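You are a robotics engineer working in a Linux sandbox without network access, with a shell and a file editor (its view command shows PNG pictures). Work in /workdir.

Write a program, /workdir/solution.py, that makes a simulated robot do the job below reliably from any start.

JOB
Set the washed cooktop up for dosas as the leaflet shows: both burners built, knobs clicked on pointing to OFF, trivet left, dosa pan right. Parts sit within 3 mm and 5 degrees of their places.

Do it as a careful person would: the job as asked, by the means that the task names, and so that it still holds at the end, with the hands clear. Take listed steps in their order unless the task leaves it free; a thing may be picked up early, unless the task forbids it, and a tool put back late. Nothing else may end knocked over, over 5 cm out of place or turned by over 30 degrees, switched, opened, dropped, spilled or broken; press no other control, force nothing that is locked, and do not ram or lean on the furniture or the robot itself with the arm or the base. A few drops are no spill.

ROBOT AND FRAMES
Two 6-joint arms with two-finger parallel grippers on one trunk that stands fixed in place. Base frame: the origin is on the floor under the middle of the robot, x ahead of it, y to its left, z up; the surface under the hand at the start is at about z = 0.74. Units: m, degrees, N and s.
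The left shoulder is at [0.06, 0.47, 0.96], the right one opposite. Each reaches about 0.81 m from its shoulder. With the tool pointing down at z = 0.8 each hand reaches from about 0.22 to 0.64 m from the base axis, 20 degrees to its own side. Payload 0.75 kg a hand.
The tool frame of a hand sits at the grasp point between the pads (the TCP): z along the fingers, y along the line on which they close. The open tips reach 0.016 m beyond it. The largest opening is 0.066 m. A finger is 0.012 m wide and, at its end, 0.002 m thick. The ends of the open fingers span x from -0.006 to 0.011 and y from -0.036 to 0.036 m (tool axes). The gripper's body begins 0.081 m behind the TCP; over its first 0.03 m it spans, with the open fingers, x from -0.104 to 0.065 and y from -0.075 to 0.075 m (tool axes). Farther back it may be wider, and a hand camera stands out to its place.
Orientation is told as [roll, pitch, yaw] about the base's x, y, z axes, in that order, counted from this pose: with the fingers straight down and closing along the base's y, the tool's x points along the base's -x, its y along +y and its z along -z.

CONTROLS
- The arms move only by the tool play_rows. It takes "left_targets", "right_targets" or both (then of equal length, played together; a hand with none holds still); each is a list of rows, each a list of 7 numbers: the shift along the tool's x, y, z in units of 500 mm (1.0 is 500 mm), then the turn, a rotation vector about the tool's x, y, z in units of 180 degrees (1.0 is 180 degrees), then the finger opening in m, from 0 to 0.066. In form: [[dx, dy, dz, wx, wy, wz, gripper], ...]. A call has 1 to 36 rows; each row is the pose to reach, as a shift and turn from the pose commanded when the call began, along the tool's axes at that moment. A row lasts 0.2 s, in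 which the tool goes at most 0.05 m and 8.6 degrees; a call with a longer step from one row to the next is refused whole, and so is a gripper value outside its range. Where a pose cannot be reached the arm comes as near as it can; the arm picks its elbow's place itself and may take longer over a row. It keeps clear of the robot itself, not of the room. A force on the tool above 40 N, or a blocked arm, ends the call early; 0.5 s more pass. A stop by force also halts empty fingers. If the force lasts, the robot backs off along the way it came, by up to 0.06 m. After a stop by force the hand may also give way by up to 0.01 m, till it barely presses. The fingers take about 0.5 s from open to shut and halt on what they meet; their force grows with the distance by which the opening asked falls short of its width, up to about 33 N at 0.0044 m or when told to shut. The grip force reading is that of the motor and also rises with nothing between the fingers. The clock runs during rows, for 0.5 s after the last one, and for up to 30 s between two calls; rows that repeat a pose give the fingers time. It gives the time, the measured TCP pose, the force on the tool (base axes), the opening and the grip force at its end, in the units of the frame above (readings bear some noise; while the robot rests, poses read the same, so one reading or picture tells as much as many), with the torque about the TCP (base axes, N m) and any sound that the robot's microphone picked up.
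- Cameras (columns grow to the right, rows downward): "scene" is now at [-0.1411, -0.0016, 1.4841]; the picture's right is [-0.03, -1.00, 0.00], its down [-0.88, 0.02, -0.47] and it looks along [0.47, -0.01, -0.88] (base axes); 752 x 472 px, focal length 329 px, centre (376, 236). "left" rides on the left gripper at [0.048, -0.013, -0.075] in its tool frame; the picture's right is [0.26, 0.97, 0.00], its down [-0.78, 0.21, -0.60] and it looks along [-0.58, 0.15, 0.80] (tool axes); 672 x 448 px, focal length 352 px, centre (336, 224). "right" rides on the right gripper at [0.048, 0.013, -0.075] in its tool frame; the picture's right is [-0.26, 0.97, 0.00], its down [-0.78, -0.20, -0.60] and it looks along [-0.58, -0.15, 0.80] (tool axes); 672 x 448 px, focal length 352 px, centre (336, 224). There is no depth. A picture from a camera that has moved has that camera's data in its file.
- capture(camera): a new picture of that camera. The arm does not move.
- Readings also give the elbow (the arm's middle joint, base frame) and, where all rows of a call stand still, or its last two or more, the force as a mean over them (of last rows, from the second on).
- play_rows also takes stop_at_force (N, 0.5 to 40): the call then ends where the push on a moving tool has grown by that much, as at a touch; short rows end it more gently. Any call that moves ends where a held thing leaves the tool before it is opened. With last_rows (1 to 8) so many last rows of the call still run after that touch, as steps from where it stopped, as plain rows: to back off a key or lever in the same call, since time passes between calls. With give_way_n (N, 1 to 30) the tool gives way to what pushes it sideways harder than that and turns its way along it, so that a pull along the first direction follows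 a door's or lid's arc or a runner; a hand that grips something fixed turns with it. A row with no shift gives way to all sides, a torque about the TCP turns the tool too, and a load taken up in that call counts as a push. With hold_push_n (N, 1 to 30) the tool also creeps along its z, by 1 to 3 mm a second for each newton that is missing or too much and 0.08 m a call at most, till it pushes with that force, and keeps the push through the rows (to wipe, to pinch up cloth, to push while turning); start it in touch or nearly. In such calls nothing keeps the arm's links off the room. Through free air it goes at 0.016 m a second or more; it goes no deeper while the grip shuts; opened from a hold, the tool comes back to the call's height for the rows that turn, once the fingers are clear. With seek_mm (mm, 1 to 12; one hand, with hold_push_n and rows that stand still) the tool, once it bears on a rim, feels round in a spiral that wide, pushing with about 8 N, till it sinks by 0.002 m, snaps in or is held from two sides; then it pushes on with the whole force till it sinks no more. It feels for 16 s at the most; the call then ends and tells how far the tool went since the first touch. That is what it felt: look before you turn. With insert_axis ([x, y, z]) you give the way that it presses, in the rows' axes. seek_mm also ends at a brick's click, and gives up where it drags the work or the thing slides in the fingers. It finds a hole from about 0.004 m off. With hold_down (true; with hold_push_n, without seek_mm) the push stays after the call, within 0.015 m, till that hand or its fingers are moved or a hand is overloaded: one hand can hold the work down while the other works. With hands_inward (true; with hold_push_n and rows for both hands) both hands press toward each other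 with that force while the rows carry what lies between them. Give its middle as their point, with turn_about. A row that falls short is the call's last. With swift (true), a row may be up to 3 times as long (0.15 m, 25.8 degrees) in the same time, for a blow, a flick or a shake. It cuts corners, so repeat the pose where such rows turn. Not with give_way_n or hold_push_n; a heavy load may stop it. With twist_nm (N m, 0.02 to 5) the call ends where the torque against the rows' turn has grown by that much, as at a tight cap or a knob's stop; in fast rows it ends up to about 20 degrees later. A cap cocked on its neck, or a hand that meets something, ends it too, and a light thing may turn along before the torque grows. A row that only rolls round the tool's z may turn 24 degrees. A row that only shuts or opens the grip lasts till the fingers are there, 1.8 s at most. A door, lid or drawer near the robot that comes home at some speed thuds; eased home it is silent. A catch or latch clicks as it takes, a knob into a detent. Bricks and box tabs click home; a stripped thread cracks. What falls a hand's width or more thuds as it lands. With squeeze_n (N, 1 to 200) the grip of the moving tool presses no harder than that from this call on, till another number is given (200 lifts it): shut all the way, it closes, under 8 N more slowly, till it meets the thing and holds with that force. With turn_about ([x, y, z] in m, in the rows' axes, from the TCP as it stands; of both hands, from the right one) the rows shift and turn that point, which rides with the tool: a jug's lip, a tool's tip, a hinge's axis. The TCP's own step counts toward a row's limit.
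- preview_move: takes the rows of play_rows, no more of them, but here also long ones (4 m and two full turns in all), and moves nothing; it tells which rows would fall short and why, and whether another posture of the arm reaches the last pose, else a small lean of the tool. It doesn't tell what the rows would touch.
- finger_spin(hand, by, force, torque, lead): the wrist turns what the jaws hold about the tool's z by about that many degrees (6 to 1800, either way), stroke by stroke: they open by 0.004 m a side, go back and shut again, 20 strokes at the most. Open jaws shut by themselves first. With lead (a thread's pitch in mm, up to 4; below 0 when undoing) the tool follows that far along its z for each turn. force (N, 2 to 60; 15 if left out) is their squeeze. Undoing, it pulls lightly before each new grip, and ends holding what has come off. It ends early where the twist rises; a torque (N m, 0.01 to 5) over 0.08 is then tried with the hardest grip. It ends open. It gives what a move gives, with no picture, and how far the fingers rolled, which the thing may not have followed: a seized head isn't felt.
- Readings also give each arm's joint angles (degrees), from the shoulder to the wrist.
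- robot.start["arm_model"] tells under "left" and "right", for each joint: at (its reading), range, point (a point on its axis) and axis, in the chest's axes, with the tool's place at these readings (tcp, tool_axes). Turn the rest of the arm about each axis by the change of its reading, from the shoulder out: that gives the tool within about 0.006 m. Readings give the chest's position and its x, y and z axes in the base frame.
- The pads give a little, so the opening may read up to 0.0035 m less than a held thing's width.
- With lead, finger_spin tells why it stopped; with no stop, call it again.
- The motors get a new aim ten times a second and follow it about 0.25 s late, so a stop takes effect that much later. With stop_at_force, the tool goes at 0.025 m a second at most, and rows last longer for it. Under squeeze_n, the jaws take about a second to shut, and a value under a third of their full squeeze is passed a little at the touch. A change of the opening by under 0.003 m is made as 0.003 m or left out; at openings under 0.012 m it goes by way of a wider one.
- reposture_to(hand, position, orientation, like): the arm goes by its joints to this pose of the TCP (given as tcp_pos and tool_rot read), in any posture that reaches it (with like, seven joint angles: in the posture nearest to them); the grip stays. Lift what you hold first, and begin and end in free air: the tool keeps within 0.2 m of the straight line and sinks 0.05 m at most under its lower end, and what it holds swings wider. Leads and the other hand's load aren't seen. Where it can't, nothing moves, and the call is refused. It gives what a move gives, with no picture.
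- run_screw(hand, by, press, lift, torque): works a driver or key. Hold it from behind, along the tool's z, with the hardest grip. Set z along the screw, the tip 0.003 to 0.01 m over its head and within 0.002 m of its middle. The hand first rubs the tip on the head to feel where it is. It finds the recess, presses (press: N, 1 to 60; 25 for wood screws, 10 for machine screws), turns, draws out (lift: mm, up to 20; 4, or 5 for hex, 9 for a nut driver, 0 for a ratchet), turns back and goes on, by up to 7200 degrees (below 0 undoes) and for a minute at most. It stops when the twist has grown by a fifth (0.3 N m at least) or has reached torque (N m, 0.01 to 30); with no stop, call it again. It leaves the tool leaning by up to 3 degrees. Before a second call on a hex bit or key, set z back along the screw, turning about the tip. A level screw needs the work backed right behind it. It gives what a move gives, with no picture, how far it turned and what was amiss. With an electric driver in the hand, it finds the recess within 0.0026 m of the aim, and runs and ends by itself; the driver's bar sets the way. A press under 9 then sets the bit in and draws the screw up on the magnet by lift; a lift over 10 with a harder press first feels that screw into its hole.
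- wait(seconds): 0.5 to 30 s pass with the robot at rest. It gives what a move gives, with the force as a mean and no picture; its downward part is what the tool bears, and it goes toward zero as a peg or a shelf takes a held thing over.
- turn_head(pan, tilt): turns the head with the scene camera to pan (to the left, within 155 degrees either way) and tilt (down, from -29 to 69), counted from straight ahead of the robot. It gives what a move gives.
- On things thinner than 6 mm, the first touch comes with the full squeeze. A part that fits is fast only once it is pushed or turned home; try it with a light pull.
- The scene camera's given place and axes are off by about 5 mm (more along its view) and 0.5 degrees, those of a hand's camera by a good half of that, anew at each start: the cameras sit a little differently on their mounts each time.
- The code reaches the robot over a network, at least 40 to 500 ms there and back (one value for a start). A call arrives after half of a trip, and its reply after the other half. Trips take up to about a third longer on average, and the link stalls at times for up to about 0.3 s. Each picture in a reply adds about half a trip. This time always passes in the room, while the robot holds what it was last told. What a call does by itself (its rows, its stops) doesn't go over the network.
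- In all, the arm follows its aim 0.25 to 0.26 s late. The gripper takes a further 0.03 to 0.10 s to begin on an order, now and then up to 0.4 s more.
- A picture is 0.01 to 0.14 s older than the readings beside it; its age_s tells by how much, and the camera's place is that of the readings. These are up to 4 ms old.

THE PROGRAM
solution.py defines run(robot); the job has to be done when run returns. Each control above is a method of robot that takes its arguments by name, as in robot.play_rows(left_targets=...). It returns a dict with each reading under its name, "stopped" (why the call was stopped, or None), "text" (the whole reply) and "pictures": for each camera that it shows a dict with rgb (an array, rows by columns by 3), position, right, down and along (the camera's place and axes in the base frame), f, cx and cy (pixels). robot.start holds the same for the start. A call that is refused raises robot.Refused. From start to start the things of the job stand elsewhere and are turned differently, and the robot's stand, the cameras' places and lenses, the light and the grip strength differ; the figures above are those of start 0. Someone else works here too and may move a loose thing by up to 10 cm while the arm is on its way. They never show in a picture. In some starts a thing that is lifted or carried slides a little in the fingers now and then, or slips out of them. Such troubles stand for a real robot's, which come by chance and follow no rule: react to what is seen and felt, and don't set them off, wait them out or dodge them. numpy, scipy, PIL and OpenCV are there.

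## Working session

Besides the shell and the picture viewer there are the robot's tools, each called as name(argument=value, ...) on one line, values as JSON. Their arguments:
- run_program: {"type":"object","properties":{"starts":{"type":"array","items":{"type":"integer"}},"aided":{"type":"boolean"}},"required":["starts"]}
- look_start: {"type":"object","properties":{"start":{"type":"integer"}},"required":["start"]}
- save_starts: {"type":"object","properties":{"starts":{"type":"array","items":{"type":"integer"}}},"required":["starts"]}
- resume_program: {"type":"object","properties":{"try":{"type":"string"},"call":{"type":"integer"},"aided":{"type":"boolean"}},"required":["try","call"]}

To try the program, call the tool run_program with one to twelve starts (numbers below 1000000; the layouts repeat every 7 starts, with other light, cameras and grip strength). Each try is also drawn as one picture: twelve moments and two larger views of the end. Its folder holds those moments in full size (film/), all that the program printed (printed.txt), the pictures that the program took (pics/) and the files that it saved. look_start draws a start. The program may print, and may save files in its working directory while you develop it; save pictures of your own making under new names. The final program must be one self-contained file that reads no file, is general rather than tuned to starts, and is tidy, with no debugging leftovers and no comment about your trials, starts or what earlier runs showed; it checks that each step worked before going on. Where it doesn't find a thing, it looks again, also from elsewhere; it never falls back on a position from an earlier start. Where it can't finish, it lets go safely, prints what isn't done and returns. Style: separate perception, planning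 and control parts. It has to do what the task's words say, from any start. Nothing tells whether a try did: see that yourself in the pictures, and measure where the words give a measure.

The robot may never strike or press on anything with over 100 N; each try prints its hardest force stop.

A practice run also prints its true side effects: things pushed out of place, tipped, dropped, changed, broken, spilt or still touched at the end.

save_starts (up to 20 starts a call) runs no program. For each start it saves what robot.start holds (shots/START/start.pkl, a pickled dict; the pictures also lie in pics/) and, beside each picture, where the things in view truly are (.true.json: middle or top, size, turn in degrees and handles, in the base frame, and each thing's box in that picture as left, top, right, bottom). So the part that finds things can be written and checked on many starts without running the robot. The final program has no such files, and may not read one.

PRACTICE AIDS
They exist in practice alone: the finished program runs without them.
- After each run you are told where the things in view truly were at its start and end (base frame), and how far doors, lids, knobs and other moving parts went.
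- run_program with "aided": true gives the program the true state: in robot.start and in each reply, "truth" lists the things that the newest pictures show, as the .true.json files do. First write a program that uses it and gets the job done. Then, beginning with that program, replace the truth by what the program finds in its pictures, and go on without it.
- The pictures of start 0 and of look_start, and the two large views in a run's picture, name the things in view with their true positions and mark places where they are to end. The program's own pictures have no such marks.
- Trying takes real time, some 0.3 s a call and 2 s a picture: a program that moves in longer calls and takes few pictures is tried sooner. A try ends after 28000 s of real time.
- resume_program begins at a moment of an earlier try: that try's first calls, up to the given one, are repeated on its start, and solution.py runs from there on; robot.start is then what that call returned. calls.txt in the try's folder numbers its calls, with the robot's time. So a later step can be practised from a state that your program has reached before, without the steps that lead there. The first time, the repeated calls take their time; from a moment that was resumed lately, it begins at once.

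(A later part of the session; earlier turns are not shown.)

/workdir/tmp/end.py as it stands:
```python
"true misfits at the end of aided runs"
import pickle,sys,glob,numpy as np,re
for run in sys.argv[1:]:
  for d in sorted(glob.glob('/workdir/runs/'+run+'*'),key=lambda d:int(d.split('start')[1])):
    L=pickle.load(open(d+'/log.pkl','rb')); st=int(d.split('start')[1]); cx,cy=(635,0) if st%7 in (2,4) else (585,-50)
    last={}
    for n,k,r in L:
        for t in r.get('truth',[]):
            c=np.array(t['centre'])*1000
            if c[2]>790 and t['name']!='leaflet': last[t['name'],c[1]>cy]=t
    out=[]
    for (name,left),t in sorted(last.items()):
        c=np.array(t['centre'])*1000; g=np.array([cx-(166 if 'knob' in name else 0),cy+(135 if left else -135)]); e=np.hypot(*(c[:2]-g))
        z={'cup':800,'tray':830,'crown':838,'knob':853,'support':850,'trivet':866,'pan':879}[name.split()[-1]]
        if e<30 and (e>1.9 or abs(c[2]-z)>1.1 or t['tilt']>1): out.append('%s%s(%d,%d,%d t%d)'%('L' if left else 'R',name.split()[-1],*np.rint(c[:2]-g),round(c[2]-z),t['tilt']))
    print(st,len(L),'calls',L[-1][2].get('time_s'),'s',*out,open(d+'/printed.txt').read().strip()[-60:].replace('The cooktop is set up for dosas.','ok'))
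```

run_program(starts=[45,46,47,48,49,50,51,52,53,54,55,56], aided=true)

```text
start 45: the program ran to its end; ended at 332 s after 126 calls; force stops 0; side effects: none; picture: runs/073_start45/film.png
truly, at the start (base frame, m): burner cup middle [0.32, 0.06, 0.776], turned -89.0 degrees; washed drip tray middle [0.28, 0.222, 0.747], turned -91.0 degrees; brass burner crown middle [0.354, -0.118, 0.748], turned -124.0 degrees; washed pan support middle [0.704, 0.391, 0.755], turned -58.0 degrees; burner cup middle [0.351, -0.016, 0.777], turned -91.0 degrees; washed drip tray middle [0.287, -0.525, 0.747], turned -97.0 degrees; brass burner crown middle [0.229, -0.074, 0.748], turned -80.0 degrees; washed pan support middle [0.37, 0.474, 0.755], turned -35.0 degrees; washed trivet middle [0.28, -0.293, 0.745], turned -90.0 degrees; washed dosa pan middle [0.615, -0.484, 0.753], turned -16.0 degrees; cooktop knob middle [0.237, 0.041, 0.756], turned -27.0 degrees; cooktop knob middle [0.232, -0.176, 0.756], turned -172.0 degrees
truly, at the end (base frame, m): burner cup middle [0.585, 0.085, 0.8], turned -106.0 degrees; washed drip tray middle [0.592, 0.092, 0.833], turned -70.0 degrees; brass burner crown middle [0.354, -0.118, 0.748], turned -124.0 degrees; washed pan support middle [0.704, 0.391, 0.755], turned -58.0 degrees; burner cup middle [0.585, -0.185, 0.8], turned -41.0 degrees; washed drip tray middle [0.287, -0.525, 0.747], turned -97.0 degrees; brass burner crown middle [0.229, -0.074, 0.748], turned -80.0 degrees; washed pan support middle [0.37, 0.474, 0.755], turned -35.0 degrees; washed trivet middle [0.28, -0.293, 0.745], turned -90.0 degrees; washed dosa pan middle [0.615, -0.484, 0.753], turned -16.0 degrees; cooktop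 knob middle [0.237, 0.041, 0.756], turned -27.0 degrees; cooktop knob middle [0.232, -0.176, 0.756], turned -172.0 degrees
Stopped: the left drip tray doesn't come to sit in its place
Not in place: left drip tray, right drip tray, left burner crown, right burner crown, left knob, right knob, right pan support, left pan support, left trivet, right dosa pan

start 46: the program ran to its end; ended at 1187 s after 476 calls; force stops 0; side effects: none; picture: runs/073_start46/film.png
truly, at the start (base frame, m): burner cup middle [0.372, 0.129, 0.776], turned -101.0 degrees; washed drip tray middle [0.322, 0.268, 0.747], turned -90.0 degrees; brass burner crown middle [0.375, -0.067, 0.748], turned -125.0 degrees; washed pan support middle [0.702, 0.396, 0.755], turned -62.0 degrees; burner cup middle [0.375, 0.034, 0.776], turned -85.0 degrees; washed drip tray middle [0.336, -0.459, 0.747], turned -90.0 degrees; brass burner crown middle [0.288, -0.023, 0.748], turned -95.0 degrees; washed pan support middle [0.4, 0.527, 0.755], turned -42.0 degrees; washed trivet middle [0.293, -0.246, 0.745], turned -95.0 degrees; washed dosa pan middle [0.648, -0.463, 0.753], turned 7.0 degrees; cooktop knob middle [0.291, 0.063, 0.756], turned -36.0 degrees; cooktop knob middle [0.272, -0.107, 0.756], turned -175.0 degrees
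truly, at the end (base frame, m): burner cup middle [0.635, 0.135, 0.8], turned -131.0 degrees; washed drip tray middle [0.635, 0.134, 0.83], turned 60.0 degrees; washed pan support middle [0.635, -0.133, 0.85], turned -135.0 degrees; washed drip tray middle [0.635, -0.135, 0.83], turned -16.0 degrees; brass burner crown middle [0.635, 0.135, 0.838], turned -46.0 degrees; washed pan support middle [0.635, 0.133, 0.85], turned 135.0 degrees; washed trivet middle [0.636, 0.135, 0.866], turned -89.0 degrees; washed dosa pan middle [0.637, -0.136, 0.879], turned -66.0 degrees; cooktop knob middle [0.469, 0.135, 0.853], turned -89.0 degrees; cooktop knob middle [0.469, -0.135, 0.853], turned -90.0 degrees
The cooktop is set up for dosas.

start 47: the program ran to its end; ended at 1229 s after 461 calls; force stops 0; side effects: none; picture: runs/073_start47/film.png
truly, at the start (base frame, m): burner cup middle [0.348, 0.085, 0.776], turned -108.0 degrees; washed drip tray middle [0.288, 0.23, 0.747], turned -90.0 degrees; brass burner crown middle [0.341, -0.128, 0.748], turned -126.0 degrees; washed pan support middle [0.613, 0.321, 0.755], turned -93.0 degrees; burner cup middle [0.327, -0.003, 0.776], turned -108.0 degrees; washed drip tray middle [0.299, -0.509, 0.747], turned -105.0 degrees; brass burner crown middle [0.226, -0.068, 0.748], turned -88.0 degrees; washed pan support middle [0.345, 0.455, 0.755], turned -40.0 degrees; washed trivet middle [0.281, -0.291, 0.745], turned -87.0 degrees; washed dosa pan middle [0.624, -0.47, 0.753], turned -6.0 degrees; cooktop knob middle [0.219, 0.051, 0.756], turned -21.0 degrees; cooktop knob middle [0.247, -0.145, 0.756], turned 176.0 degrees
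truly, at the end (base frame, m): burner cup middle [0.585, 0.085, 0.8], turned -138.0 degrees; washed drip tray middle [0.586, 0.085, 0.83], turned -59.0 degrees; washed pan support middle [0.585, -0.186, 0.85], turned -45.0 degrees; washed drip tray middle [0.585, -0.185, 0.83], turned -77.0 degrees; brass burner crown middle [0.586, 0.084, 0.838], turned 32.0 degrees; washed pan support middle [0.586, 0.084, 0.85], turned 135.0 degrees; washed trivet middle [0.585, 0.085, 0.866], turned -90.0 degrees; washed dosa pan middle [0.585, -0.183, 0.879], turned -66.0 degrees; cooktop knob middle [0.419, 0.085, 0.853], turned -90.0 degrees; cooktop knob middle [0.419, -0.185, 0.853], turned -91.0 degrees
The cooktop is set up for dosas.

start 48: the program ran to its end; ended at 1171 s after 458 calls; force stops 0; side effects: none; picture: runs/073_start48/film.png
truly, at the start (base frame, m): burner cup middle [0.317, 0.074, 0.776], turned -100.0 degrees; washed drip tray middle [0.285, 0.223, 0.747], turned -89.0 degrees; brass burner crown middle [0.335, -0.155, 0.748], turned -97.0 degrees; washed pan support middle [0.674, 0.35, 0.755], turned -76.0 degrees; burner cup middle [0.337, -0.024, 0.776], turned -91.0 degrees; washed drip tray middle [0.31, -0.475, 0.747], turned -91.0 degrees; brass burner crown middle [0.25, -0.068, 0.748], turned -85.0 degrees; washed pan support middle [0.378, 0.457, 0.755], turned -51.0 degrees; washed trivet middle [0.244, -0.286, 0.745], turned -89.0 degrees; washed dosa pan middle [0.652, -0.515, 0.753], turned 23.0 degrees; cooktop knob middle [0.232, 0.055, 0.756], turned -71.0 degrees; cooktop knob middle [0.241, -0.171, 0.756], turned -179.0 degrees
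truly, at the end (base frame, m): burner cup middle [0.586, 0.085, 0.8], turned -140.0 degrees; washed drip tray middle [0.586, 0.085, 0.83], turned -70.0 degrees; washed pan support middle [0.585, -0.185, 0.85], turned -45.0 degrees; washed drip tray middle [0.585, -0.184, 0.83], turned 76.0 degrees; brass burner crown middle [0.586, 0.085, 0.838], turned 5.0 degrees; washed pan support middle [0.585, 0.084, 0.85], turned 135.0 degrees; washed trivet middle [0.586, 0.086, 0.866], turned -89.0 degrees; washed dosa pan middle [0.587, -0.185, 0.879], turned -65.0 degrees; cooktop knob middle [0.419, 0.085, 0.853], turned -89.0 degrees; cooktop knob middle [0.419, -0.185, 0.853], turned -92.0 degrees
The cooktop is set up for dosas.

start 49: the program ran to its end; ended at 1368 s after 491 calls; force stops 0; side effects: none; picture: runs/073_start49/film.png
truly, at the start (base frame, m): burner cup middle [0.351, 0.064, 0.777], turned -77.0 degrees; washed drip tray middle [0.29, 0.223, 0.747], turned -92.0 degrees; brass burner crown middle [0.352, -0.12, 0.748], turned -120.0 degrees; washed pan support middle [0.586, 0.337, 0.755], turned -59.0 degrees; burner cup middle [0.34, -0.023, 0.776], turned -108.0 degrees; washed drip tray middle [0.32, -0.55, 0.747], turned -99.0 degrees; brass burner crown middle [0.257, -0.074, 0.748], turned -92.0 degrees; washed pan support middle [0.412, 0.473, 0.755], turned -39.0 degrees; washed trivet middle [0.291, -0.299, 0.745], turned -61.0 degrees; washed dosa pan middle [0.672, -0.513, 0.753], turned 2.0 degrees; cooktop knob middle [0.249, 0.061, 0.756], turned -29.0 degrees; cooktop knob middle [0.233, -0.158, 0.756], turned -165.0 degrees
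truly, at the end (base frame, m): burner cup middle [0.585, 0.085, 0.8], turned -128.0 degrees; washed drip tray middle [0.584, 0.085, 0.83], turned -92.0 degrees; washed pan support middle [0.585, -0.185, 0.85], turned 45.0 degrees; washed drip tray middle [0.584, -0.185, 0.83], turned 109.0 degrees; brass burner crown middle [0.585, 0.085, 0.838], turned -23.0 degrees; washed pan support middle [0.585, 0.085, 0.85], turned 135.0 degrees; washed trivet middle [0.586, 0.085, 0.866], turned -90.0 degrees; washed dosa pan middle [0.586, -0.185, 0.879], turned -65.0 degrees; cooktop knob middle [0.419, 0.085, 0.853], turned -90.0 degrees; cooktop knob middle [0.419, -0.185, 0.853], turned -90.0 degrees
The cooktop is set up for dosas.

start 50: the program ran to its end; ended at 528 s after 146 calls; force stops 0; side effects: none; picture: runs/073_start50/film.png
truly, at the start (base frame, m): burner cup middle [0.344, 0.085, 0.776], turned -83.0 degrees; washed drip tray middle [0.288, 0.223, 0.747], turned -90.0 degrees; brass burner crown middle [0.353, -0.101, 0.748], turned -107.0 degrees; washed pan support middle [0.608, 0.325, 0.755], turned -50.0 degrees; burner cup middle [0.347, -0.003, 0.776], turned -85.0 degrees; washed drip tray middle [0.308, -0.495, 0.747], turned -98.0 degrees; brass burner crown middle [0.241, -0.068, 0.748], turned -107.0 degrees; washed pan support middle [0.329, 0.466, 0.755], turned -42.0 degrees; washed trivet middle [0.339, -0.311, 0.745], turned -91.0 degrees; washed dosa pan middle [0.62, -0.458, 0.753], turned -3.0 degrees; cooktop knob middle [0.235, 0.076, 0.756], turned -50.0 degrees; cooktop knob middle [0.351, -0.191, 0.756], turned -138.0 degrees
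truly, at the end (base frame, m): burner cup middle [0.585, 0.085, 0.8], turned -114.0 degrees; washed drip tray middle [0.288, 0.223, 0.747], turned -90.0 degrees; brass burner crown middle [0.353, -0.101, 0.748], turned -107.0 degrees; washed pan support middle [0.608, 0.325, 0.755], turned -50.0 degrees; burner cup middle [0.328, 0.072, 0.765], turned -102.0 degrees; washed drip tray middle [0.308, -0.495, 0.747], turned -98.0 degrees; brass burner crown middle [0.241, -0.068, 0.748], turned -107.0 degrees; washed pan support middle [0.329, 0.466, 0.755], turned -42.0 degrees; washed trivet middle [0.339, -0.311, 0.745], turned -91.0 degrees; washed dosa pan middle [0.62, -0.458, 0.753], turned -3.0 degrees; cooktop knob middle [0.235, 0.076, 0.756], turned -50.0 degrees; cooktop knob middle [0.351, -0.191, 0.756], turned -138.0 degrees
Stopped: no burner cup is to be found
Not in place: right burner cup, left drip tray, right drip tray, left burner crown, right burner crown, left knob, right knob, right pan support, left pan support, left trivet, right dosa pan

start 51: the program ran to its end; ended at 1098 s after 438 calls; force stops 0; side effects: none; picture: runs/073_start51/film.png
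truly, at the start (base frame, m): burner cup middle [0.385, 0.119, 0.776], turned -100.0 degrees; washed drip tray middle [0.328, 0.26, 0.747], turned -88.0 degrees; brass burner crown middle [0.384, -0.092, 0.748], turned -91.0 degrees; washed pan support middle [0.646, 0.378, 0.755], turned -80.0 degrees; burner cup middle [0.39, 0.034, 0.776], turned -87.0 degrees; washed drip tray middle [0.327, -0.429, 0.747], turned -85.0 degrees; brass burner crown middle [0.261, -0.017, 0.748], turned -84.0 degrees; washed pan support middle [0.396, 0.511, 0.755], turned -36.0 degrees; washed trivet middle [0.314, -0.242, 0.745], turned -110.0 degrees; washed dosa pan middle [0.645, -0.43, 0.753], turned -12.0 degrees; cooktop knob middle [0.3, 0.107, 0.756], turned -21.0 degrees; cooktop knob middle [0.289, -0.121, 0.756], turned -160.0 degrees
truly, at the end (base frame, m): burner cup middle [0.635, 0.135, 0.8], turned -130.0 degrees; washed drip tray middle [0.635, 0.134, 0.83], turned 63.0 degrees; washed pan support middle [0.635, -0.134, 0.85], turned -135.0 degrees; washed drip tray middle [0.636, -0.135, 0.83], turned -36.0 degrees; brass burner crown middle [0.636, 0.135, 0.838], turned 24.0 degrees; washed pan support middle [0.635, 0.134, 0.85], turned 135.0 degrees; washed trivet middle [0.637, 0.136, 0.866], turned -88.0 degrees; washed dosa pan middle [0.636, -0.135, 0.879], turned -65.0 degrees; cooktop knob middle [0.469, 0.135, 0.853], turned -90.0 degrees; cooktop knob middle [0.469, -0.135, 0.853], turned -91.0 degrees
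The cooktop is set up for dosas.

start 52: the program ran to its end; ended at 1143 s after 445 calls; force stops 0; side effects: none; picture: runs/073_start52/film.png
truly, at the start (base frame, m): burner cup middle [0.321, 0.06, 0.776], turned -89.0 degrees; washed drip tray middle [0.28, 0.222, 0.747], turned -91.0 degrees; brass burner crown middle [0.354, -0.118, 0.748], turned -124.0 degrees; washed pan support middle [0.704, 0.391, 0.755], turned -58.0 degrees; burner cup middle [0.351, -0.016, 0.777], turned -91.0 degrees; washed drip tray middle [0.287, -0.525, 0.747], turned -97.0 degrees; brass burner crown middle [0.229, -0.074, 0.748], turned -80.0 degrees; washed pan support middle [0.37, 0.474, 0.755], turned -35.0 degrees; washed trivet middle [0.28, -0.293, 0.745], turned -90.0 degrees; washed dosa pan middle [0.615, -0.484, 0.753], turned -17.0 degrees; cooktop knob middle [0.237, 0.041, 0.756], turned -27.0 degrees; cooktop knob middle [0.232, -0.176, 0.756], turned -172.0 degrees
truly, at the end (base frame, m): burner cup middle [0.584, 0.085, 0.8], turned -109.0 degrees; washed drip tray middle [0.585, 0.085, 0.83], turned -71.0 degrees; washed pan support middle [0.584, -0.185, 0.85], turned -45.0 degrees; washed drip tray middle [0.584, -0.185, 0.83], turned 74.0 degrees; brass burner crown middle [0.584, 0.084, 0.838], turned 38.0 degrees; washed pan support middle [0.585, 0.083, 0.85], turned 135.0 degrees; washed trivet middle [0.585, 0.085, 0.866], turned -90.0 degrees; washed dosa pan middle [0.586, -0.184, 0.879], turned -66.0 degrees; cooktop knob middle [0.419, 0.085, 0.853], turned -89.0 degrees; cooktop knob middle [0.419, -0.185, 0.853], turned -90.0 degrees
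The cooktop is set up for dosas.

start 53: the program ran to its end; ended at 1298 s after 516 calls; force stops 0; side effects: none; picture: runs/073_start53/film.png
truly, at the start (base frame, m): burner cup middle [0.372, 0.129, 0.776], turned -101.0 degrees; washed drip tray middle [0.322, 0.268, 0.747], turned -90.0 degrees; brass burner crown middle [0.375, -0.067, 0.748], turned -125.0 degrees; washed pan support middle [0.702, 0.396, 0.755], turned -62.0 degrees; burner cup middle [0.375, 0.034, 0.776], turned -85.0 degrees; washed drip tray middle [0.336, -0.459, 0.747], turned -90.0 degrees; brass burner crown middle [0.288, -0.023, 0.748], turned -95.0 degrees; washed pan support middle [0.4, 0.527, 0.755], turned -42.0 degrees; washed trivet middle [0.293, -0.246, 0.745], turned -95.0 degrees; washed dosa pan middle [0.648, -0.463, 0.753], turned 7.0 degrees; cooktop knob middle [0.291, 0.063, 0.756], turned -36.0 degrees; cooktop knob middle [0.272, -0.107, 0.756], turned -175.0 degrees
truly, at the end (base frame, m): burner cup middle [0.635, 0.135, 0.8], turned -131.0 degrees; washed drip tray middle [0.636, 0.134, 0.83], turned 59.0 degrees; washed pan support middle [0.636, -0.135, 0.85], turned -135.0 degrees; washed drip tray middle [0.635, -0.135, 0.83], turned -20.0 degrees; brass burner crown middle [0.635, 0.135, 0.838], turned -45.0 degrees; washed pan support middle [0.636, 0.134, 0.85], turned 135.0 degrees; washed trivet middle [0.636, 0.135, 0.866], turned -90.0 degrees; washed dosa pan middle [0.635, -0.136, 0.879], turned -66.0 degrees; cooktop knob middle [0.469, 0.135, 0.853], turned -90.0 degrees; cooktop knob middle [0.469, -0.135, 0.853], turned -91.0 degrees
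The cooktop is set up for dosas.

start 54: the program ran to its end; ended at 1144 s after 474 calls; force stops 0; side effects: none; picture: runs/073_start54/film.png
truly, at the start (base frame, m): burner cup middle [0.348, 0.085, 0.776], turned -108.0 degrees; washed drip tray middle [0.288, 0.23, 0.747], turned -90.0 degrees; brass burner crown middle [0.341, -0.128, 0.748], turned -126.0 degrees; washed pan support middle [0.613, 0.321, 0.755], turned -93.0 degrees; burner cup middle [0.327, -0.003, 0.776], turned -108.0 degrees; washed drip tray middle [0.299, -0.509, 0.747], turned -105.0 degrees; brass burner crown middle [0.226, -0.068, 0.748], turned -88.0 degrees; washed pan support middle [0.345, 0.455, 0.755], turned -40.0 degrees; washed trivet middle [0.281, -0.291, 0.745], turned -87.0 degrees; washed dosa pan middle [0.624, -0.47, 0.753], turned -6.0 degrees; cooktop knob middle [0.219, 0.051, 0.756], turned -21.0 degrees; cooktop knob middle [0.247, -0.145, 0.756], turned 176.0 degrees
truly, at the end (base frame, m): burner cup middle [0.585, 0.085, 0.8], turned -154.0 degrees; washed drip tray middle [0.585, 0.085, 0.83], turned -60.0 degrees; washed pan support middle [0.584, -0.186, 0.85], turned -45.0 degrees; washed drip tray middle [0.586, -0.186, 0.83], turned -76.0 degrees; brass burner crown middle [0.586, 0.084, 0.838], turned 33.0 degrees; washed pan support middle [0.585, 0.084, 0.85], turned 135.0 degrees; washed trivet middle [0.585, 0.086, 0.866], turned -90.0 degrees; washed dosa pan middle [0.586, -0.185, 0.879], turned -66.0 degrees; cooktop knob middle [0.419, 0.085, 0.853], turned -90.0 degrees; cooktop knob middle [0.419, -0.185, 0.853], turned -91.0 degrees
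The cooktop is set up for dosas.

start 55: the program ran to its end; ended at 1234 s after 466 calls; force stops 0; side effects: none; picture: runs/073_start55/film.png
truly, at the start (base frame, m): burner cup middle [0.317, 0.074, 0.776], turned -100.0 degrees; washed drip tray middle [0.285, 0.223, 0.747], turned -89.0 degrees; brass burner crown middle [0.335, -0.155, 0.748], turned -97.0 degrees; washed pan support middle [0.674, 0.35, 0.755], turned -76.0 degrees; burner cup middle [0.337, -0.024, 0.776], turned -91.0 degrees; washed drip tray middle [0.31, -0.475, 0.747], turned -91.0 degrees; brass burner crown middle [0.25, -0.068, 0.748], turned -85.0 degrees; washed pan support middle [0.378, 0.457, 0.755], turned -51.0 degrees; washed trivet middle [0.244, -0.286, 0.745], turned -89.0 degrees; washed dosa pan middle [0.652, -0.515, 0.753], turned 23.0 degrees; cooktop knob middle [0.232, 0.055, 0.756], turned -71.0 degrees; cooktop knob middle [0.241, -0.171, 0.756], turned -179.0 degrees
truly, at the end (base frame, m): burner cup middle [0.586, 0.085, 0.8], turned -140.0 degrees; washed drip tray middle [0.585, 0.085, 0.83], turned -64.0 degrees; washed pan support middle [0.585, -0.185, 0.85], turned -45.0 degrees; washed drip tray middle [0.585, -0.186, 0.83], turned 78.0 degrees; brass burner crown middle [0.586, 0.084, 0.838], turned 4.0 degrees; washed pan support middle [0.585, 0.084, 0.85], turned 135.0 degrees; washed trivet middle [0.586, 0.085, 0.866], turned -90.0 degrees; washed dosa pan middle [0.584, -0.186, 0.879], turned -65.0 degrees; cooktop knob middle [0.419, 0.085, 0.853], turned -90.0 degrees; cooktop knob middle [0.419, -0.185, 0.853], turned -92.0 degrees
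The cooktop is set up for dosas.

start 56: the program ran to its end; ended at 2088 s after 717 calls; force stops 1, the hardest at 40 N; side effects: hob support left is still touched; picture: runs/073_start56/film.png
truly, at the start (base frame, m): burner cup middle [0.351, 0.064, 0.777], turned -77.0 degrees; washed drip tray middle [0.29, 0.222, 0.747], turned -92.0 degrees; brass burner crown middle [0.352, -0.121, 0.748], turned -120.0 degrees; washed pan support middle [0.586, 0.337, 0.755], turned -59.0 degrees; burner cup middle [0.34, -0.023, 0.776], turned -108.0 degrees; washed drip tray middle [0.32, -0.55, 0.747], turned -99.0 degrees; brass burner crown middle [0.257, -0.075, 0.748], turned -92.0 degrees; washed pan support middle [0.412, 0.473, 0.755], turned -39.0 degrees; washed trivet middle [0.291, -0.299, 0.745], turned -61.0 degrees; washed dosa pan middle [0.672, -0.513, 0.753], turned 2.0 degrees; cooktop knob middle [0.249, 0.061, 0.756], turned -30.0 degrees; cooktop knob middle [0.232, -0.158, 0.756], turned -165.0 degrees
truly, at the end (base frame, m): burner cup middle [0.585, 0.084, 0.8], turned -128.0 degrees; washed drip tray middle [0.585, 0.086, 0.83], turned -131.0 degrees; brass burner crown middle [0.585, -0.186, 0.838], turned -154.0 degrees; washed pan support middle [0.275, -0.571, 1.019], turned -81.0 degrees; burner cup middle [0.584, -0.185, 0.8], turned -106.0 degrees; washed drip tray middle [0.583, -0.181, 0.83], turned 42.0 degrees; brass burner crown middle [0.585, 0.084, 0.838], turned -24.0 degrees; washed pan support middle [0.663, -0.323, 0.818], turned 153.0 degrees; washed trivet middle [0.291, -0.299, 0.745], turned -61.0 degrees; washed dosa pan middle [0.672, -0.513, 0.753], turned 2.0 degrees; cooktop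 knob middle [0.419, 0.085, 0.853], turned -90.0 degrees; cooktop knob middle [0.419, -0.185, 0.853], turned -90.0 degrees
Stopped: no pan support is to be found
Not in place: right pan support, left pan support, left trivet, right dosa pan
```

```bash
cd /workdir; python3 tmp/end.py 073; dev/ls_ 073 6 150; echo; grep -v "settle\|sighting\|short" runs/073_start45/log.txt | awk -F'[][ ]' '($2>=94 && $2<=126)' | cut -c1-200 | head -70
```

```text
45 126 calls 332.0 s Ltray(7,7,3 t3) t pan support, left pan support, left trivet, right dosa pan
46 476 calls 1187.3 s Rpan(2,-1,0 t0) Rsupport(0,2,0 t0) Lsupport(0,-2,0 t0) ok
47 461 calls 1229.0 s Rpan(0,2,0 t0) ok
48 458 calls 1170.6 s Rpan(2,0,0 t0) ok
49 491 calls 1367.3 s ok
50 146 calls 528.0 s t pan support, left pan support, left trivet, right dosa pan
51 438 calls 1097.5 s Ltrivet(2,1,0 t0) ok
52 445 calls 1143.2 s Lsupport(0,-2,0 t0) ok
53 516 calls 1297.9 s ok
54 474 calls 1143.8 s ok
55 466 calls 1233.6 s ok
56 717 calls 2087.7 s Rtray(-2,4,0 t0) t pan support, left pan support, left trivet, right dosa pan
== 073_start45: 3 moves: left tray x11; 
[97 274s] WIDER drip tray 0
[97 274s] SETBACK in put the grip doesn't hold 24.4
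[98 275s] SETBACK the grip doesn't hold
[99 278s] MISSING drip tray [581.06  82.32 885.82]
[105 292s] SETBACK no grip on the drip tray is in reach
[107 296s] SETBACK no grip on the drip tray is in reach
== 073_start46: 17 moves: right tray x4; 
[182 470s] MISSING burner crown [374.54 -66.8  740.28]
[182 470s] SETBACK the burner crown is not where it was
[192 494s] STOP play_rows stopped in row 10 (right hand): the held thing left the tool; the commanded pose is now the measured one
[193 495s] SETBACK stopped in row 10 (right hand): the held thing left the tool; the commanded pose is now the measured one
[193 495s] MISSING burner crown [365.73   1.19 781.29]
== 073_start47: 16 moves: right tray x3; 
[43 138s] STOP play_rows stopped in row 6 (left hand): the held thing left the tool; the commanded pose is now the measured one
[44 139s] SETBACK in put stopped in row 6 (left hand): the held thing left the tool; the commanded pose is now the measured one 0
[45 140s] SETBACK stopped in row 6 (left hand): the held thing left the tool; the commanded pose is now the measured one
[45 140s] MISSING burner cup [341.77  88.71 851.02]
[84 253s] WIDER burner cup 0
[235 637s] SETBACK in thread [0. 0. 0.]
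== 073_start48: 14 moves: left tray x3; 
== 073_start49: 16 moves: left tray x3; right tray x3; 
[336 952s] STOP play_rows stopped in row 8 (right hand): the held thing left the tool; the commanded pose is now the measured one
[337 954s] SETBACK stopped in row 8 (right hand): the held thing left the tool; the commanded pose is now the measured one
[337 954s] MISSING trivet [ 300.05 -299.14  780.7 ]
== 073_start50: 2 moves: 
[55 182s] MISSING burner cup [345.28  -3.77 742.34]
[55 182s] SETBACK the burner cup is not where it was
== 073_start51: 14 moves: right tray x3; 
== 073_start52: 15 moves: left tray x3; right knob  x2; 
== 073_start53: 17 moves: left tray x4; right tray x4; 
[425 1068s] MISSING dosa pan [ 337.62 -524.12  743.13]
[425 1068s] SETBACK the dosa pan is not where it was
== 073_start54: 17 moves: left tray x3; right tray x3; 
[255 620s] MISSING knob [ 247.28 -145.5   740.92]
[255 620s] SETBACK the knob is not where it was
== 073_start55: 14 moves: left tray x3; 
== 073_start56: 17 moves: 
[77 213s] MISSING drip tray [301.72 222.03 738.43]
[77 213s] SETBACK the drip tray is not where it was
[239 608s] SETBACK the knob is turned another way
[297 728s] SETBACK the grip doesn't hold
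[301 739s] MISSING pan support [444.66 -50.71 835.89]
[301 739s] SETBACK the pan support is not where it was

[95 271s]   fit left cooktop  OK sup 0.685 len 59 sur 0.64 [ 0.12 -0.14  0.39 -0.03 -0.01  0.02] sd [0.5  0.34 0.35 0.11 0.14 0.14]
[95 271s]   fit left drip tray held OK sup 0.314 len 106 sur 0.745 [-0.27  0.67 -0.38 -0.9  -0.58 -0.37] sd [0.64 0.35 0.85 0.46 0.63 1.31]
[95 271s] gap 20 in hand [ 0.23  0.15 -0.1   4.71  1.97  0.48] [-2.5, -4.8, 6.8]
[97 274s]   fit left cooktop  OK sup 0.64 len 58 sur 0.68 [-0.02  0.18 -0.1   0.03  0.01  0.02] sd [0.49 0.34 0.33 0.1  0.14 0.14]
[97 274s]   fit left drip tray held BAD sup 0.237 len 112 sur 0.432 [-0.07  0.14  0.13 -0.16 -0.06 -0.08] sd [0.65 0.38 0.84 0.4  0.66 1.33]
[97 274s]   fit left drip tray held OK sup 0.373 len 112 sur 1.6 [ 0.51  2.88  2.79 -5.02 -2.95 -1.66] sd [0.91 0.43 1.3  0.47 1.11 2.  ]
[97 274s] WIDER drip tray 0
[97 274s] INHAND wider true [ 12.22 -54.17  19.67] est [  4.81 -60.83 -16.82]
[97 274s] TRUTH wider Tray [589.  81. 873.] z [776. 971.] yaw -61 tilt 50 | est-true [-21.83  -5.35  31.93] dyaw 0 lean 32.7
[97 274s] SETBACK in put the grip doesn't hold 24.4
[98 275s] SETBACK the grip doesn't hold
[99 278s] MISSING drip tray [581.06  82.32 885.82]
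[103 288s]   fit left cooktop  OK sup 0.571 len 497 sur 0.773 [-0.32  0.5  -0.33  0.11  0.03 -0.03] sd [0.07 0.11 0.16 0.07 0.08 0.03]
[103 288s]   fit left burner cup  OK sup 0.698 len 141 sur 0.693 [ 0.2  -0.09  0.13  0.02  0.01 -0.01] sd [0.17 0.16 0.27 0.1  0.11 0.09]
[103 288s]   fit left drip tray  OK sup 0.443 len 546 sur 1.82 [-1.7  -0.05 -4.85  0.88  7.74  0.  ] sd [0.11 0.09 0.42 0.39 0.29 0.09]
[103 288s] found Tray [589.43  91.08 823.76] 0.134 7.12 1.59 True
[105 292s]   fit left cooktop  BAD sup 0.436 len 315 sur 0.998 [ 0.3  -0.12 -0.3   0.05 -0.02  0.1 ] sd [0.16 0.13 0.17 0.06 0.1  0.06]
[105 292s]   fit left burner cup  OK sup 0.785 len 167 sur 2.47 [ 0.1  -0.11  1.18 -0.02  0.   -0.  ] sd [0.18 0.18 0.33 0.14 0.15 0.16]
[105 292s]   fit left drip tray  OK sup 0.317 len 633 sur 3.89 [ 0.72  0.41 -1.8   0.18 -0.34  0.01] sd [0.1  0.1  0.22 0.31 0.24 0.16]
[105 292s] MISFIT left drip tray [ 6.37  7.   -2.26] lean 6.77 yaw 0
[105 292s] TRUTH left Tray [592.  92. 833.] z [818. 847.] yaw -70 tilt 3 | est-true [-1.48 -1.04 -3.61] dyaw 0 lean 6.81
[105 292s] SETBACK no grip on the drip tray is in reach
[107 296s]   fit left cooktop  BAD sup 0.481 len 327 sur 2.12 [ 0.02 -0.09 -0.61 -0.03 -0.07  0.07] sd [0.13 0.12 0.16 0.06 0.09 0.05]
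[107 296s]   fit left burner cup  OK sup 0.79 len 164 sur 1.85 [-0.05 -0.04  0.59  0.02  0.02 -0.  ] sd [0.17 0.17 0.27 0.14 0.14 0.16]
[107 296s]   fit left drip tray  OK sup 0.33 len 626 sur 2.72 [ 0.32  0.23 -0.57  0.02 -0.01 -0.  ] sd [0.09 0.1  0.19 0.26 0.21 0.16]
[107 296s] MISFIT left drip tray [ 6.44  7.03 -2.88] lean 6.69 yaw 0
[107 296s] TRUTH left Tray [592.  92. 833.] z [818. 847.] yaw -70 tilt 3 | est-true [-1.64 -1.06 -4.34] dyaw 0 lean 6.74
[107 296s] SETBACK no grip on the drip tray is in reach
[109 299s]   fit left cooktop  BAD sup 0.412 len 323 sur 2.01 [ 0.28 -0.09 -0.44  0.03 -0.14 -0.02] sd [0.15 0.12 0.17 0.07 0.1  0.06]
[109 299s]   fit left burner cup  OK sup 0.796 len 165 sur 1.63 [ 0.15 -0.13  0.36  0.01  0.02  0.  ] sd [0.16 0.16 0.24 0.13 0.14 0.16]
[109 299s]   fit left drip tray  OK sup 0.331 len 624 sur 2.37 [ 0.37  0.1  -0.3   0.05  0.01 -0.  ] sd [0.08 0.09 0.17 0.23 0.19 0.16]
[109 299s] MISFIT left drip tray [ 6.49  7.05 -3.22] lean 6.7 yaw 0
[109 299s] TRUTH left Tray [592.  92. 833.] z [818. 847.] yaw -70 tilt 3 | est-true [-1.74 -1.08 -4.77] dyaw 0 lean 6.74
[109 299s] SETBACK no grip on the drip tray is in reach
[111 302s]   fit left cooktop  BAD sup 0.403 len 330 sur 1.37 [-0.04 -0.12 -0.4   0.09 -0.07 -0.04] sd [0.14 0.12 0.16 0.07 0.1  0.05]
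[111 302s]   fit left burner cup  OK sup 0.797 len 164 sur 1.66 [-0.21 -0.15  0.29  0.01  0.01  0.  ] sd [0.16 0.16 0.23 0.13 0.14 0.16]
[111 302s]   fit left drip tray  OK sup 0.345 len 623 sur 1.51 [ 0.02  0.1  -0.25  0.06  0.04  0.  ] sd [0.07 0.09 0.16 0.21 0.18 0.16]
[111 302s] MISFIT left drip tray [ 6.51  7.06 -3.44] lean 6.71 yaw 0
[111 302s] TRUTH left Tray [592.  92. 833.] z [818. 847.] yaw -70 tilt 3 | est-true [-1.81 -1.14 -5.02] dyaw 0 lean 6.75
[111 302s] SETBACK no grip on the drip tray is in reach
[113 305s]   fit left cooktop  BAD sup 0.406 len 339 sur 1.62 [-0.16 -0.1  -0.47  0.12 -0.07 -0.08] sd [0.13 0.12 0.16 0.06 0.1  0.05]
[113 305s]   fit left burner cup  OK sup 0.799 len 162 sur 1.9 [-0.3  -0.12  0.28  0.01  0.01  0.  ] sd [0.16 0.16 0.22 0.13 0.13 0.16]
[113 305s]   fit left drip tray  OK sup 0.342 len 621 sur 1.7 [-0.08  0.12 -0.27  0.03  0.04  0.  ] sd [0.07 0.09 0.16 0.2  0.17 0.16]
[113 305s] MISFIT left drip tray [ 6.53  7.07 -3.64] lean 6.7 yaw 0
[113 305s] TRUTH left Tray [592.  92. 833.] z [818. 847.] yaw -70 tilt 3 | est-true [-1.87 -1.24 -5.25] dyaw 0 lean 6.74
[113 305s] SETBACK no grip on the drip tray is in reach
[115 308s]   fit left cooktop  BAD sup 0.42 len 322 sur 2.72 [ 0.15 -0.17 -0.63  0.09 -0.2  -0.06] sd [0.15 0.12 0.17 0.07 0.1  0.06]
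[115 308s]   fit left burner cup  OK sup 0.803 len 167 sur 1.16 [-0.03 -0.09  0.26  0.01  0.01 -0.  ] sd [0.16 0.16 0.21 0.13 0.13 0.16]
[115 308s]   fit left drip tray  OK sup 0.348 len 627 sur 1.25 [ 0.17  0.05 -0.16  0.02  0.01  0.  ] sd [0.07 0.08 0.15 0.18 0.15 0.16]
[115 308s] MISFIT left drip tray [ 6.54  7.07 -3.8 ] lean 6.69 yaw 0
[115 308s] TRUTH left Tray [592.  92. 833.] z [818. 847.] yaw -70 tilt 3 | est-true [-1.89 -1.31 -5.45] dyaw 0 lean 6.74
[115 308s] SETBACK no grip on the drip tray is in reach
[117 312s]   fit left cooktop  BAD sup 0.418 len 324 sur 2.7 [ 0.06 -0.28 -0.57  0.09 -0.2  -0.07] sd [0.15 0.12 0.17 0.07 0.1  0.06]
[117 312s]   fit left burner cup  OK sup 0.814 len 166 sur 1.78 [-0.12 -0.27  0.22  0.01  0.   -0.  ] sd [0.16 0.16 0.21 0.13 0.13 0.16]
[117 312s]   fit left drip tray  OK sup 0.362 len 625 sur 0.643 [ 0.06 -0.   -0.11  0.01 -0.01  0.  ] sd [0.07 0.08 0.14 0.17 0.15 0.16]
[117 312s] MISFIT left drip tray [ 6.55  7.08 -3.92] lean 6.68 yaw 0
[117 312s] TRUTH left Tray [592.  92. 833.] z [818. 847.] yaw -70 tilt 3 | est-true [-1.91 -1.36 -5.6 ] dyaw 0 lean 6.72
[117 312s] SETBACK no grip on the drip tray is in reach
[119 315s]   fit left cooktop  BAD sup 0.418 len 327 sur 3.01 [-0.05  0.18 -0.9   0.23 -0.15 -0.1 ] sd [0.14 0.12 0.16 0.07 0.1  0.06]
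[119 315s]   fit left burner cup  OK sup 0.807 len 165 sur 1.81 [-0.24  0.26  0.16  0.    0.   -0.  ] sd [0.16 0.16 0.21 0.13 0.13 0.16]
[119 315s]   fit left drip tray  OK sup 0.345 len 625 sur 1.9 [-0.12  0.29 -0.17  0.02  0.03  0.01] sd [0.07 0.09 0.14 0.16 0.14 0.16]
[119 315s] MISFIT left drip tray [ 6.55  7.09 -4.02] lean 6.67 yaw 0
[119 315s] TRUTH left Tray [592.  92. 833.] z [818. 847.] yaw -70 tilt 3 | est-true [-1.97 -1.36 -5.7 ] dyaw 0 lean 6.71
[119 315s] SETBACK no grip on the drip tray is in reach
[121 318s]   fit left cooktop  BAD sup 0.401 len 322 sur 2.91 [ 0.15 -0.05 -0.69  0.13 -0.2  -0.09] sd [0.15 0.12 0.17 0.07 0.1  0.06]
[121 318s]   fit left burner cup  OK sup 0.809 len 165 sur 0.675 [-0.01 -0.01  0.15  0.    0.    0.  ] sd [0.15 0.15 0.2  0.13 0.13 0.16]
[121 318s]   fit left drip tray  OK sup 0.347 len 627 sur 0.921 [ 0.11  0.07 -0.1   0.02 -0.01  0.  ] sd [0.07 0.08 0.14 0.16 0.13 0.16]
[121 318s] MISFIT left drip tray [ 6.56  7.09 -4.1 ] lean 6.66 yaw 0
[121 318s] TRUTH left Tray [592.  92. 833.] z [818. 847.] yaw -70 tilt 3 | est-true [-1.99 -1.38 -5.8 ] dyaw 0 lean 6.7
[121 318s] SETBACK no grip on the drip tray is in reach
```

```bash
cd /workdir; ls; ls dev; wc -l dev/p*.py; cat dev/pd_job.py
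```

```text
dev
final.py
pics
runs
shots
solution.py
start0
tmp
versions
__pycache__
build.py
data.py
devlog.py
drv.py
e1.py
e2.py
e3.py
e4.py
e5.py
e6.py
e7.py
e8.py
ed.py
exp.py
lg
lib.py
lp
lq
ls_
mont.py
p0_geometry.py
p1_edges.py
p2_gripper.py
p3_kinematics.py
p4_shapes.py
p5_world.py
p6_search.py
p7_paths.py
p8_grips.py
p8b_pan.py
p9_arm.py
pa_looks.py
pb_hands.py
pc_pan.py
pd_job.py
replay.py
sh.py
shp.py
solution_dev.py
viz.py
   119 dev/p0_geometry.py
   354 dev/p1_edges.py
    59 dev/p2_gripper.py
    63 dev/p3_kinematics.py
   210 dev/p4_shapes.py
   225 dev/p5_world.py
   114 dev/p6_search.py
   195 dev/p7_paths.py
   202 dev/p8_grips.py
   136 dev/p8b_pan.py
   207 dev/p9_arm.py
   161 dev/pa_looks.py
   279 dev/pb_hands.py
   271 dev/pc_pan.py
   201 dev/pd_job.py
  2796 total
from pc_pan import *  #dev

# ======================================================================================
# The job.
# ======================================================================================


@dataclass(eq=False)
class Place:
    """Where the leaflet wants a part: on which side (1 is left), and its pose in the cooktop's frame."""
    kind: type
    side: int
    x: float
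    z: float
    yaw: float
    part: Thing = None

    @property
    def seat(self):
        return flat_pose(self.x, self.side * Cooktop.BURNER_Y, self.z, self.yaw)

    @property
    def name(self):
        return ("left " if self.side > 0 else "right ") + self.kind.name


def leaflet():
    """The places in the leaflet's order."""
    steps = ((Cup, (1, -1), 0, -0.0699, 0), (Tray, (1, -1), 0, -0.0109, 0), (Crown, (1, -1), 0, -0.004, 0),
             (Knob, (1, -1), Cooktop.DIAL_X, 0.004, 0), (Support, (-1, 1), 0, 0.001, 45),
             (Trivet, (1,), 0, 0.0283, -90), (Pan, (-1,), 0, 0.0323, -65))
    return [Place(kind, side, x, z, yaw) for kind, sides, x, z, yaw in steps for side in sides]


# Shares of what the job allows. Parts that others are put on may still be nudged, so they need more margin.
AIMED_MISFIT = {Cup: 0.85, Tray: 0.52, Crown: 0.85, Knob: 0.85, Support: 0.7, Trivet: 0.78, Pan: 0.8}


class Cook(PanHandler):
    TRIES = 12
    STOPOVER_X = -0.148

    def __init__(self, robot):
        self.places = leaflet()
        super().__init__(robot, [place.kind() for place in sorted(self.places, key=lambda place: -place.kind().radius)])

    def below(self, place, kind):
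        return next(other for other in self.places if other.kind is kind and other.side == place.side)

    def misfit(self, place):
        """How far the part is from its place, as a share of what the job allows. Heights are seen less well."""
        miss, period = inverse(self.world.cooktop.pose @ place.seat) @ place.part.pose, place.kind.period
        yaw = wrap(yaw_of(miss), period) if period else 0
        distance = math.hypot(*miss[:2, 3], max(abs(miss[2, 3]) - 0.5 * MM, 0))
        return max(distance / (3 * MM), lean_of(miss) / 5, abs(yaw) / 5)

    def choose(self, place):
        """The free part of the right kind that lies farthest to the place's side."""
        free = [part for part in self.world.parts if isinstance(part.shape, place.kind) and part not in self.seated]
        for _ in range(2):
            if any(part.pose is None for part in free):
                self.survey(free)
        free = [part for part in free if part.pose is not None]
        if not free:
            raise Impasse(f"no {place.kind.name} is to be found")
        near = [part for part in free if norm((part.pose - self.world.cooktop.pose @ place.seat)[:2, 3]) < 0.03]
        return near[0] if near else max(free, key=lambda part: place.side * part.pose[1, 3])

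    def aim_for(self, place):
        """The place's pose. A support goes down close round its tray: it gives way a little to a tray that is
        nearly in the middle, and pushes back one that isn't."""
        goal = self.world.cooktop.pose @ place.seat
        if place.kind is Support:
            off = (self.below(place, Tray).part.pose - goal)[:3, 3] * [1, 1, 0]
            return shifted(goal, (0.3 if norm(off) < 1.9 * MM else -0.3) * off)
        return goal

    def bring(self, place):
        """Makes one move that brings the part to its place, or nearer to it."""
        part, cooktop = place.part, self.world.cooktop.pose
        period, goal = place.kind.period, self.aim_for(place)
        if place.kind is Pan:
            return (self.adjust_pan if part.pose[2, 3] > cooktop[2, 3] else self.move_pan)(part, goal)
        stopovers = [cooktop @ flat_pose(self.STOPOVER_X, 0, 0, yaw) for yaw in range(0, period or 1, max(15, period // 12))]
        in_place = self.misfit(place) < 2.7 and place.kind not in (Cup, Crown)
        move = plan_adjustment(self.world, part, goal) if in_place else plan_move(self.world, part, goal, stopovers)
        if move is None:
            raise Setback(f"no grip on the {part.shape.name} is in reach")
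        arm, seat = self.arm_of(move.hand), inverse(cooktop) @ move.goal
        log("=====", place.name, arm.name, "adjust" if in_place else "", "tilt", 180 - lean_of(move.grip.taking[0]), 180 - lean_of(move.grip.leaving[0]), "w", move.grip.width / MM, "cost", move.cost, "goal", seat[:3, 3] / MM, yaw_of(seat))  #dev
        if in_place:
            (self.centre if place.kind is Tray else self.adjust)(arm, part, seat, move.grip)
        else:
            self.take(arm, part, move.grip)
            self.deliver(arm, part, seat, move.grip)

    def deliver(self, arm, part, seat, grip):
        """Puts the held part on its seat, trying again while the hand still has it; at last it lays it aside."""
        for seat in (seat, seat, seat, flat_pose(self.STOPOVER_X, 0, 0, yaw_of(seat))):
            try:
                return self.put(arm, part, seat, grip)
            except Setback as setback:
                log("SETBACK in put", setback, arm.gap / MM)  #dev
                if part.holder is None:
                    raise
                self.link.call("wait", seconds=0.5)
                if not self.holds(arm, grip):
                    if norm((arm.tool @ part.pose - self.world.cooktop.pose @ seat)[:3, 3]) > 0.03:
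                        raise
                    return self.let_go(arm, part, seat, grip)
                arm.load = WEIGHT[type(part.shape)]
                arm.glide(shifted(arm.tool, 0.02 * UP), SLOW)
                self.world.loosen(part, slack(part.pose, *PLAY[type(part.shape)]))
        raise Setback(f"the {part.shape.name} doesn't go onto its place")

    def sits(self, place, allowed):
        """Looks whether the part is in its place, and a support's tray still is."""
        view = self.verify(place.part)
        log_misfit(self, place)  #dev
        if place.kind is Knob:
            return place.part in self.clicked
        if place.kind is Support:
            tray = self.below(place, Tray)
            self.world.loosen(tray.part, leeway(tray.kind, (2, 2, 0), 0, 0))
            self.world.observe(view, tray.part)
            log_misfit(self, tray)  #dev
            return max(self.misfit(place), self.misfit(tray)) < allowed
        return self.misfit(place) < allowed

    def accept(self, place):
        """Cups and crowns serve as landmarks from now on; their sockets leave them little play."""
        self.seated.add(place.part)
        if place.kind in (Cup, Crown):
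            seat = self.world.cooktop.pose @ place.seat
            where = shifted(seat, (place.part.pose - seat)[:3, 3] * [0.5, 0.5, 0])
            self.world.put(place.part, where, leeway(place.kind, (0.35, 0.35, 0.05), 0.05, 0))

    def fill(self, place):
        """Works on a place until its part is seen to sit there. The longer that takes, the less margin is asked."""
        allowed = AIMED_MISFIT[place.kind]
        for _ in range(self.TRIES):
            try:
                place.part = self.choose(place)
                if self.misfit(place) < (15 if place.kind is Pan else 4):
                    if self.sits(place, allowed):
                        return self.accept(place)
                    allowed = min(allowed + 0.05, 0.92)
                self.bring(place)
            except Setback as setback:
                log("SETBACK", setback)  #dev
                self.let_go_of_all()
        raise Impasse(f"the {place.name} doesn't come to sit in its place")

    def let_go_of_all(self):
        for arm in self.arms:
            self.back_off(arm)

    def set_up(self):
        self.find_cooktop()
        for arm in self.arms:
            self.calibrate(arm)
        self.survey(self.world.parts)

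    def recheck(self, place):
        """Looks at a part again after the work on the others, and puts it right if it has been moved."""
        with suppress(Setback):
            self.verify(place.part)
            log_misfit(self, place)  #dev
        if place.part.pose is None or self.misfit(place) > 0.92:
            self.seated.discard(place.part)
            self.fill(place)

    def work(self):
        for place in self.places:
            checkpoint(self)  #dev
            if place.part not in self.seated:
                self.fill(place)
        self.recheck(next(place for place in self.places if place.kind is Trivet))

    def clear_hands(self):
        self.let_go_of_all()
        for arm in self.arms:
            with suppress(Setback):
                self.park(arm)

    def left_undone(self):
        return [place.name for place in self.places if place.part not in self.seated or self.misfit(place) > 1]


def run(robot):
    cook = Cook(robot)
    try:
        cook.set_up()
        cook.work()
    except Exception as trouble:
        print("Stopped:", trouble)
        import traceback; log(traceback.format_exc())  #dev
    if cook.world.cooktop.pose is not None:
        cook.clear_hands()
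    undone = cook.left_undone()
    print("Not in place: " + ", ".join(undone) if undone else "The cooktop is set up for dosas.")
```

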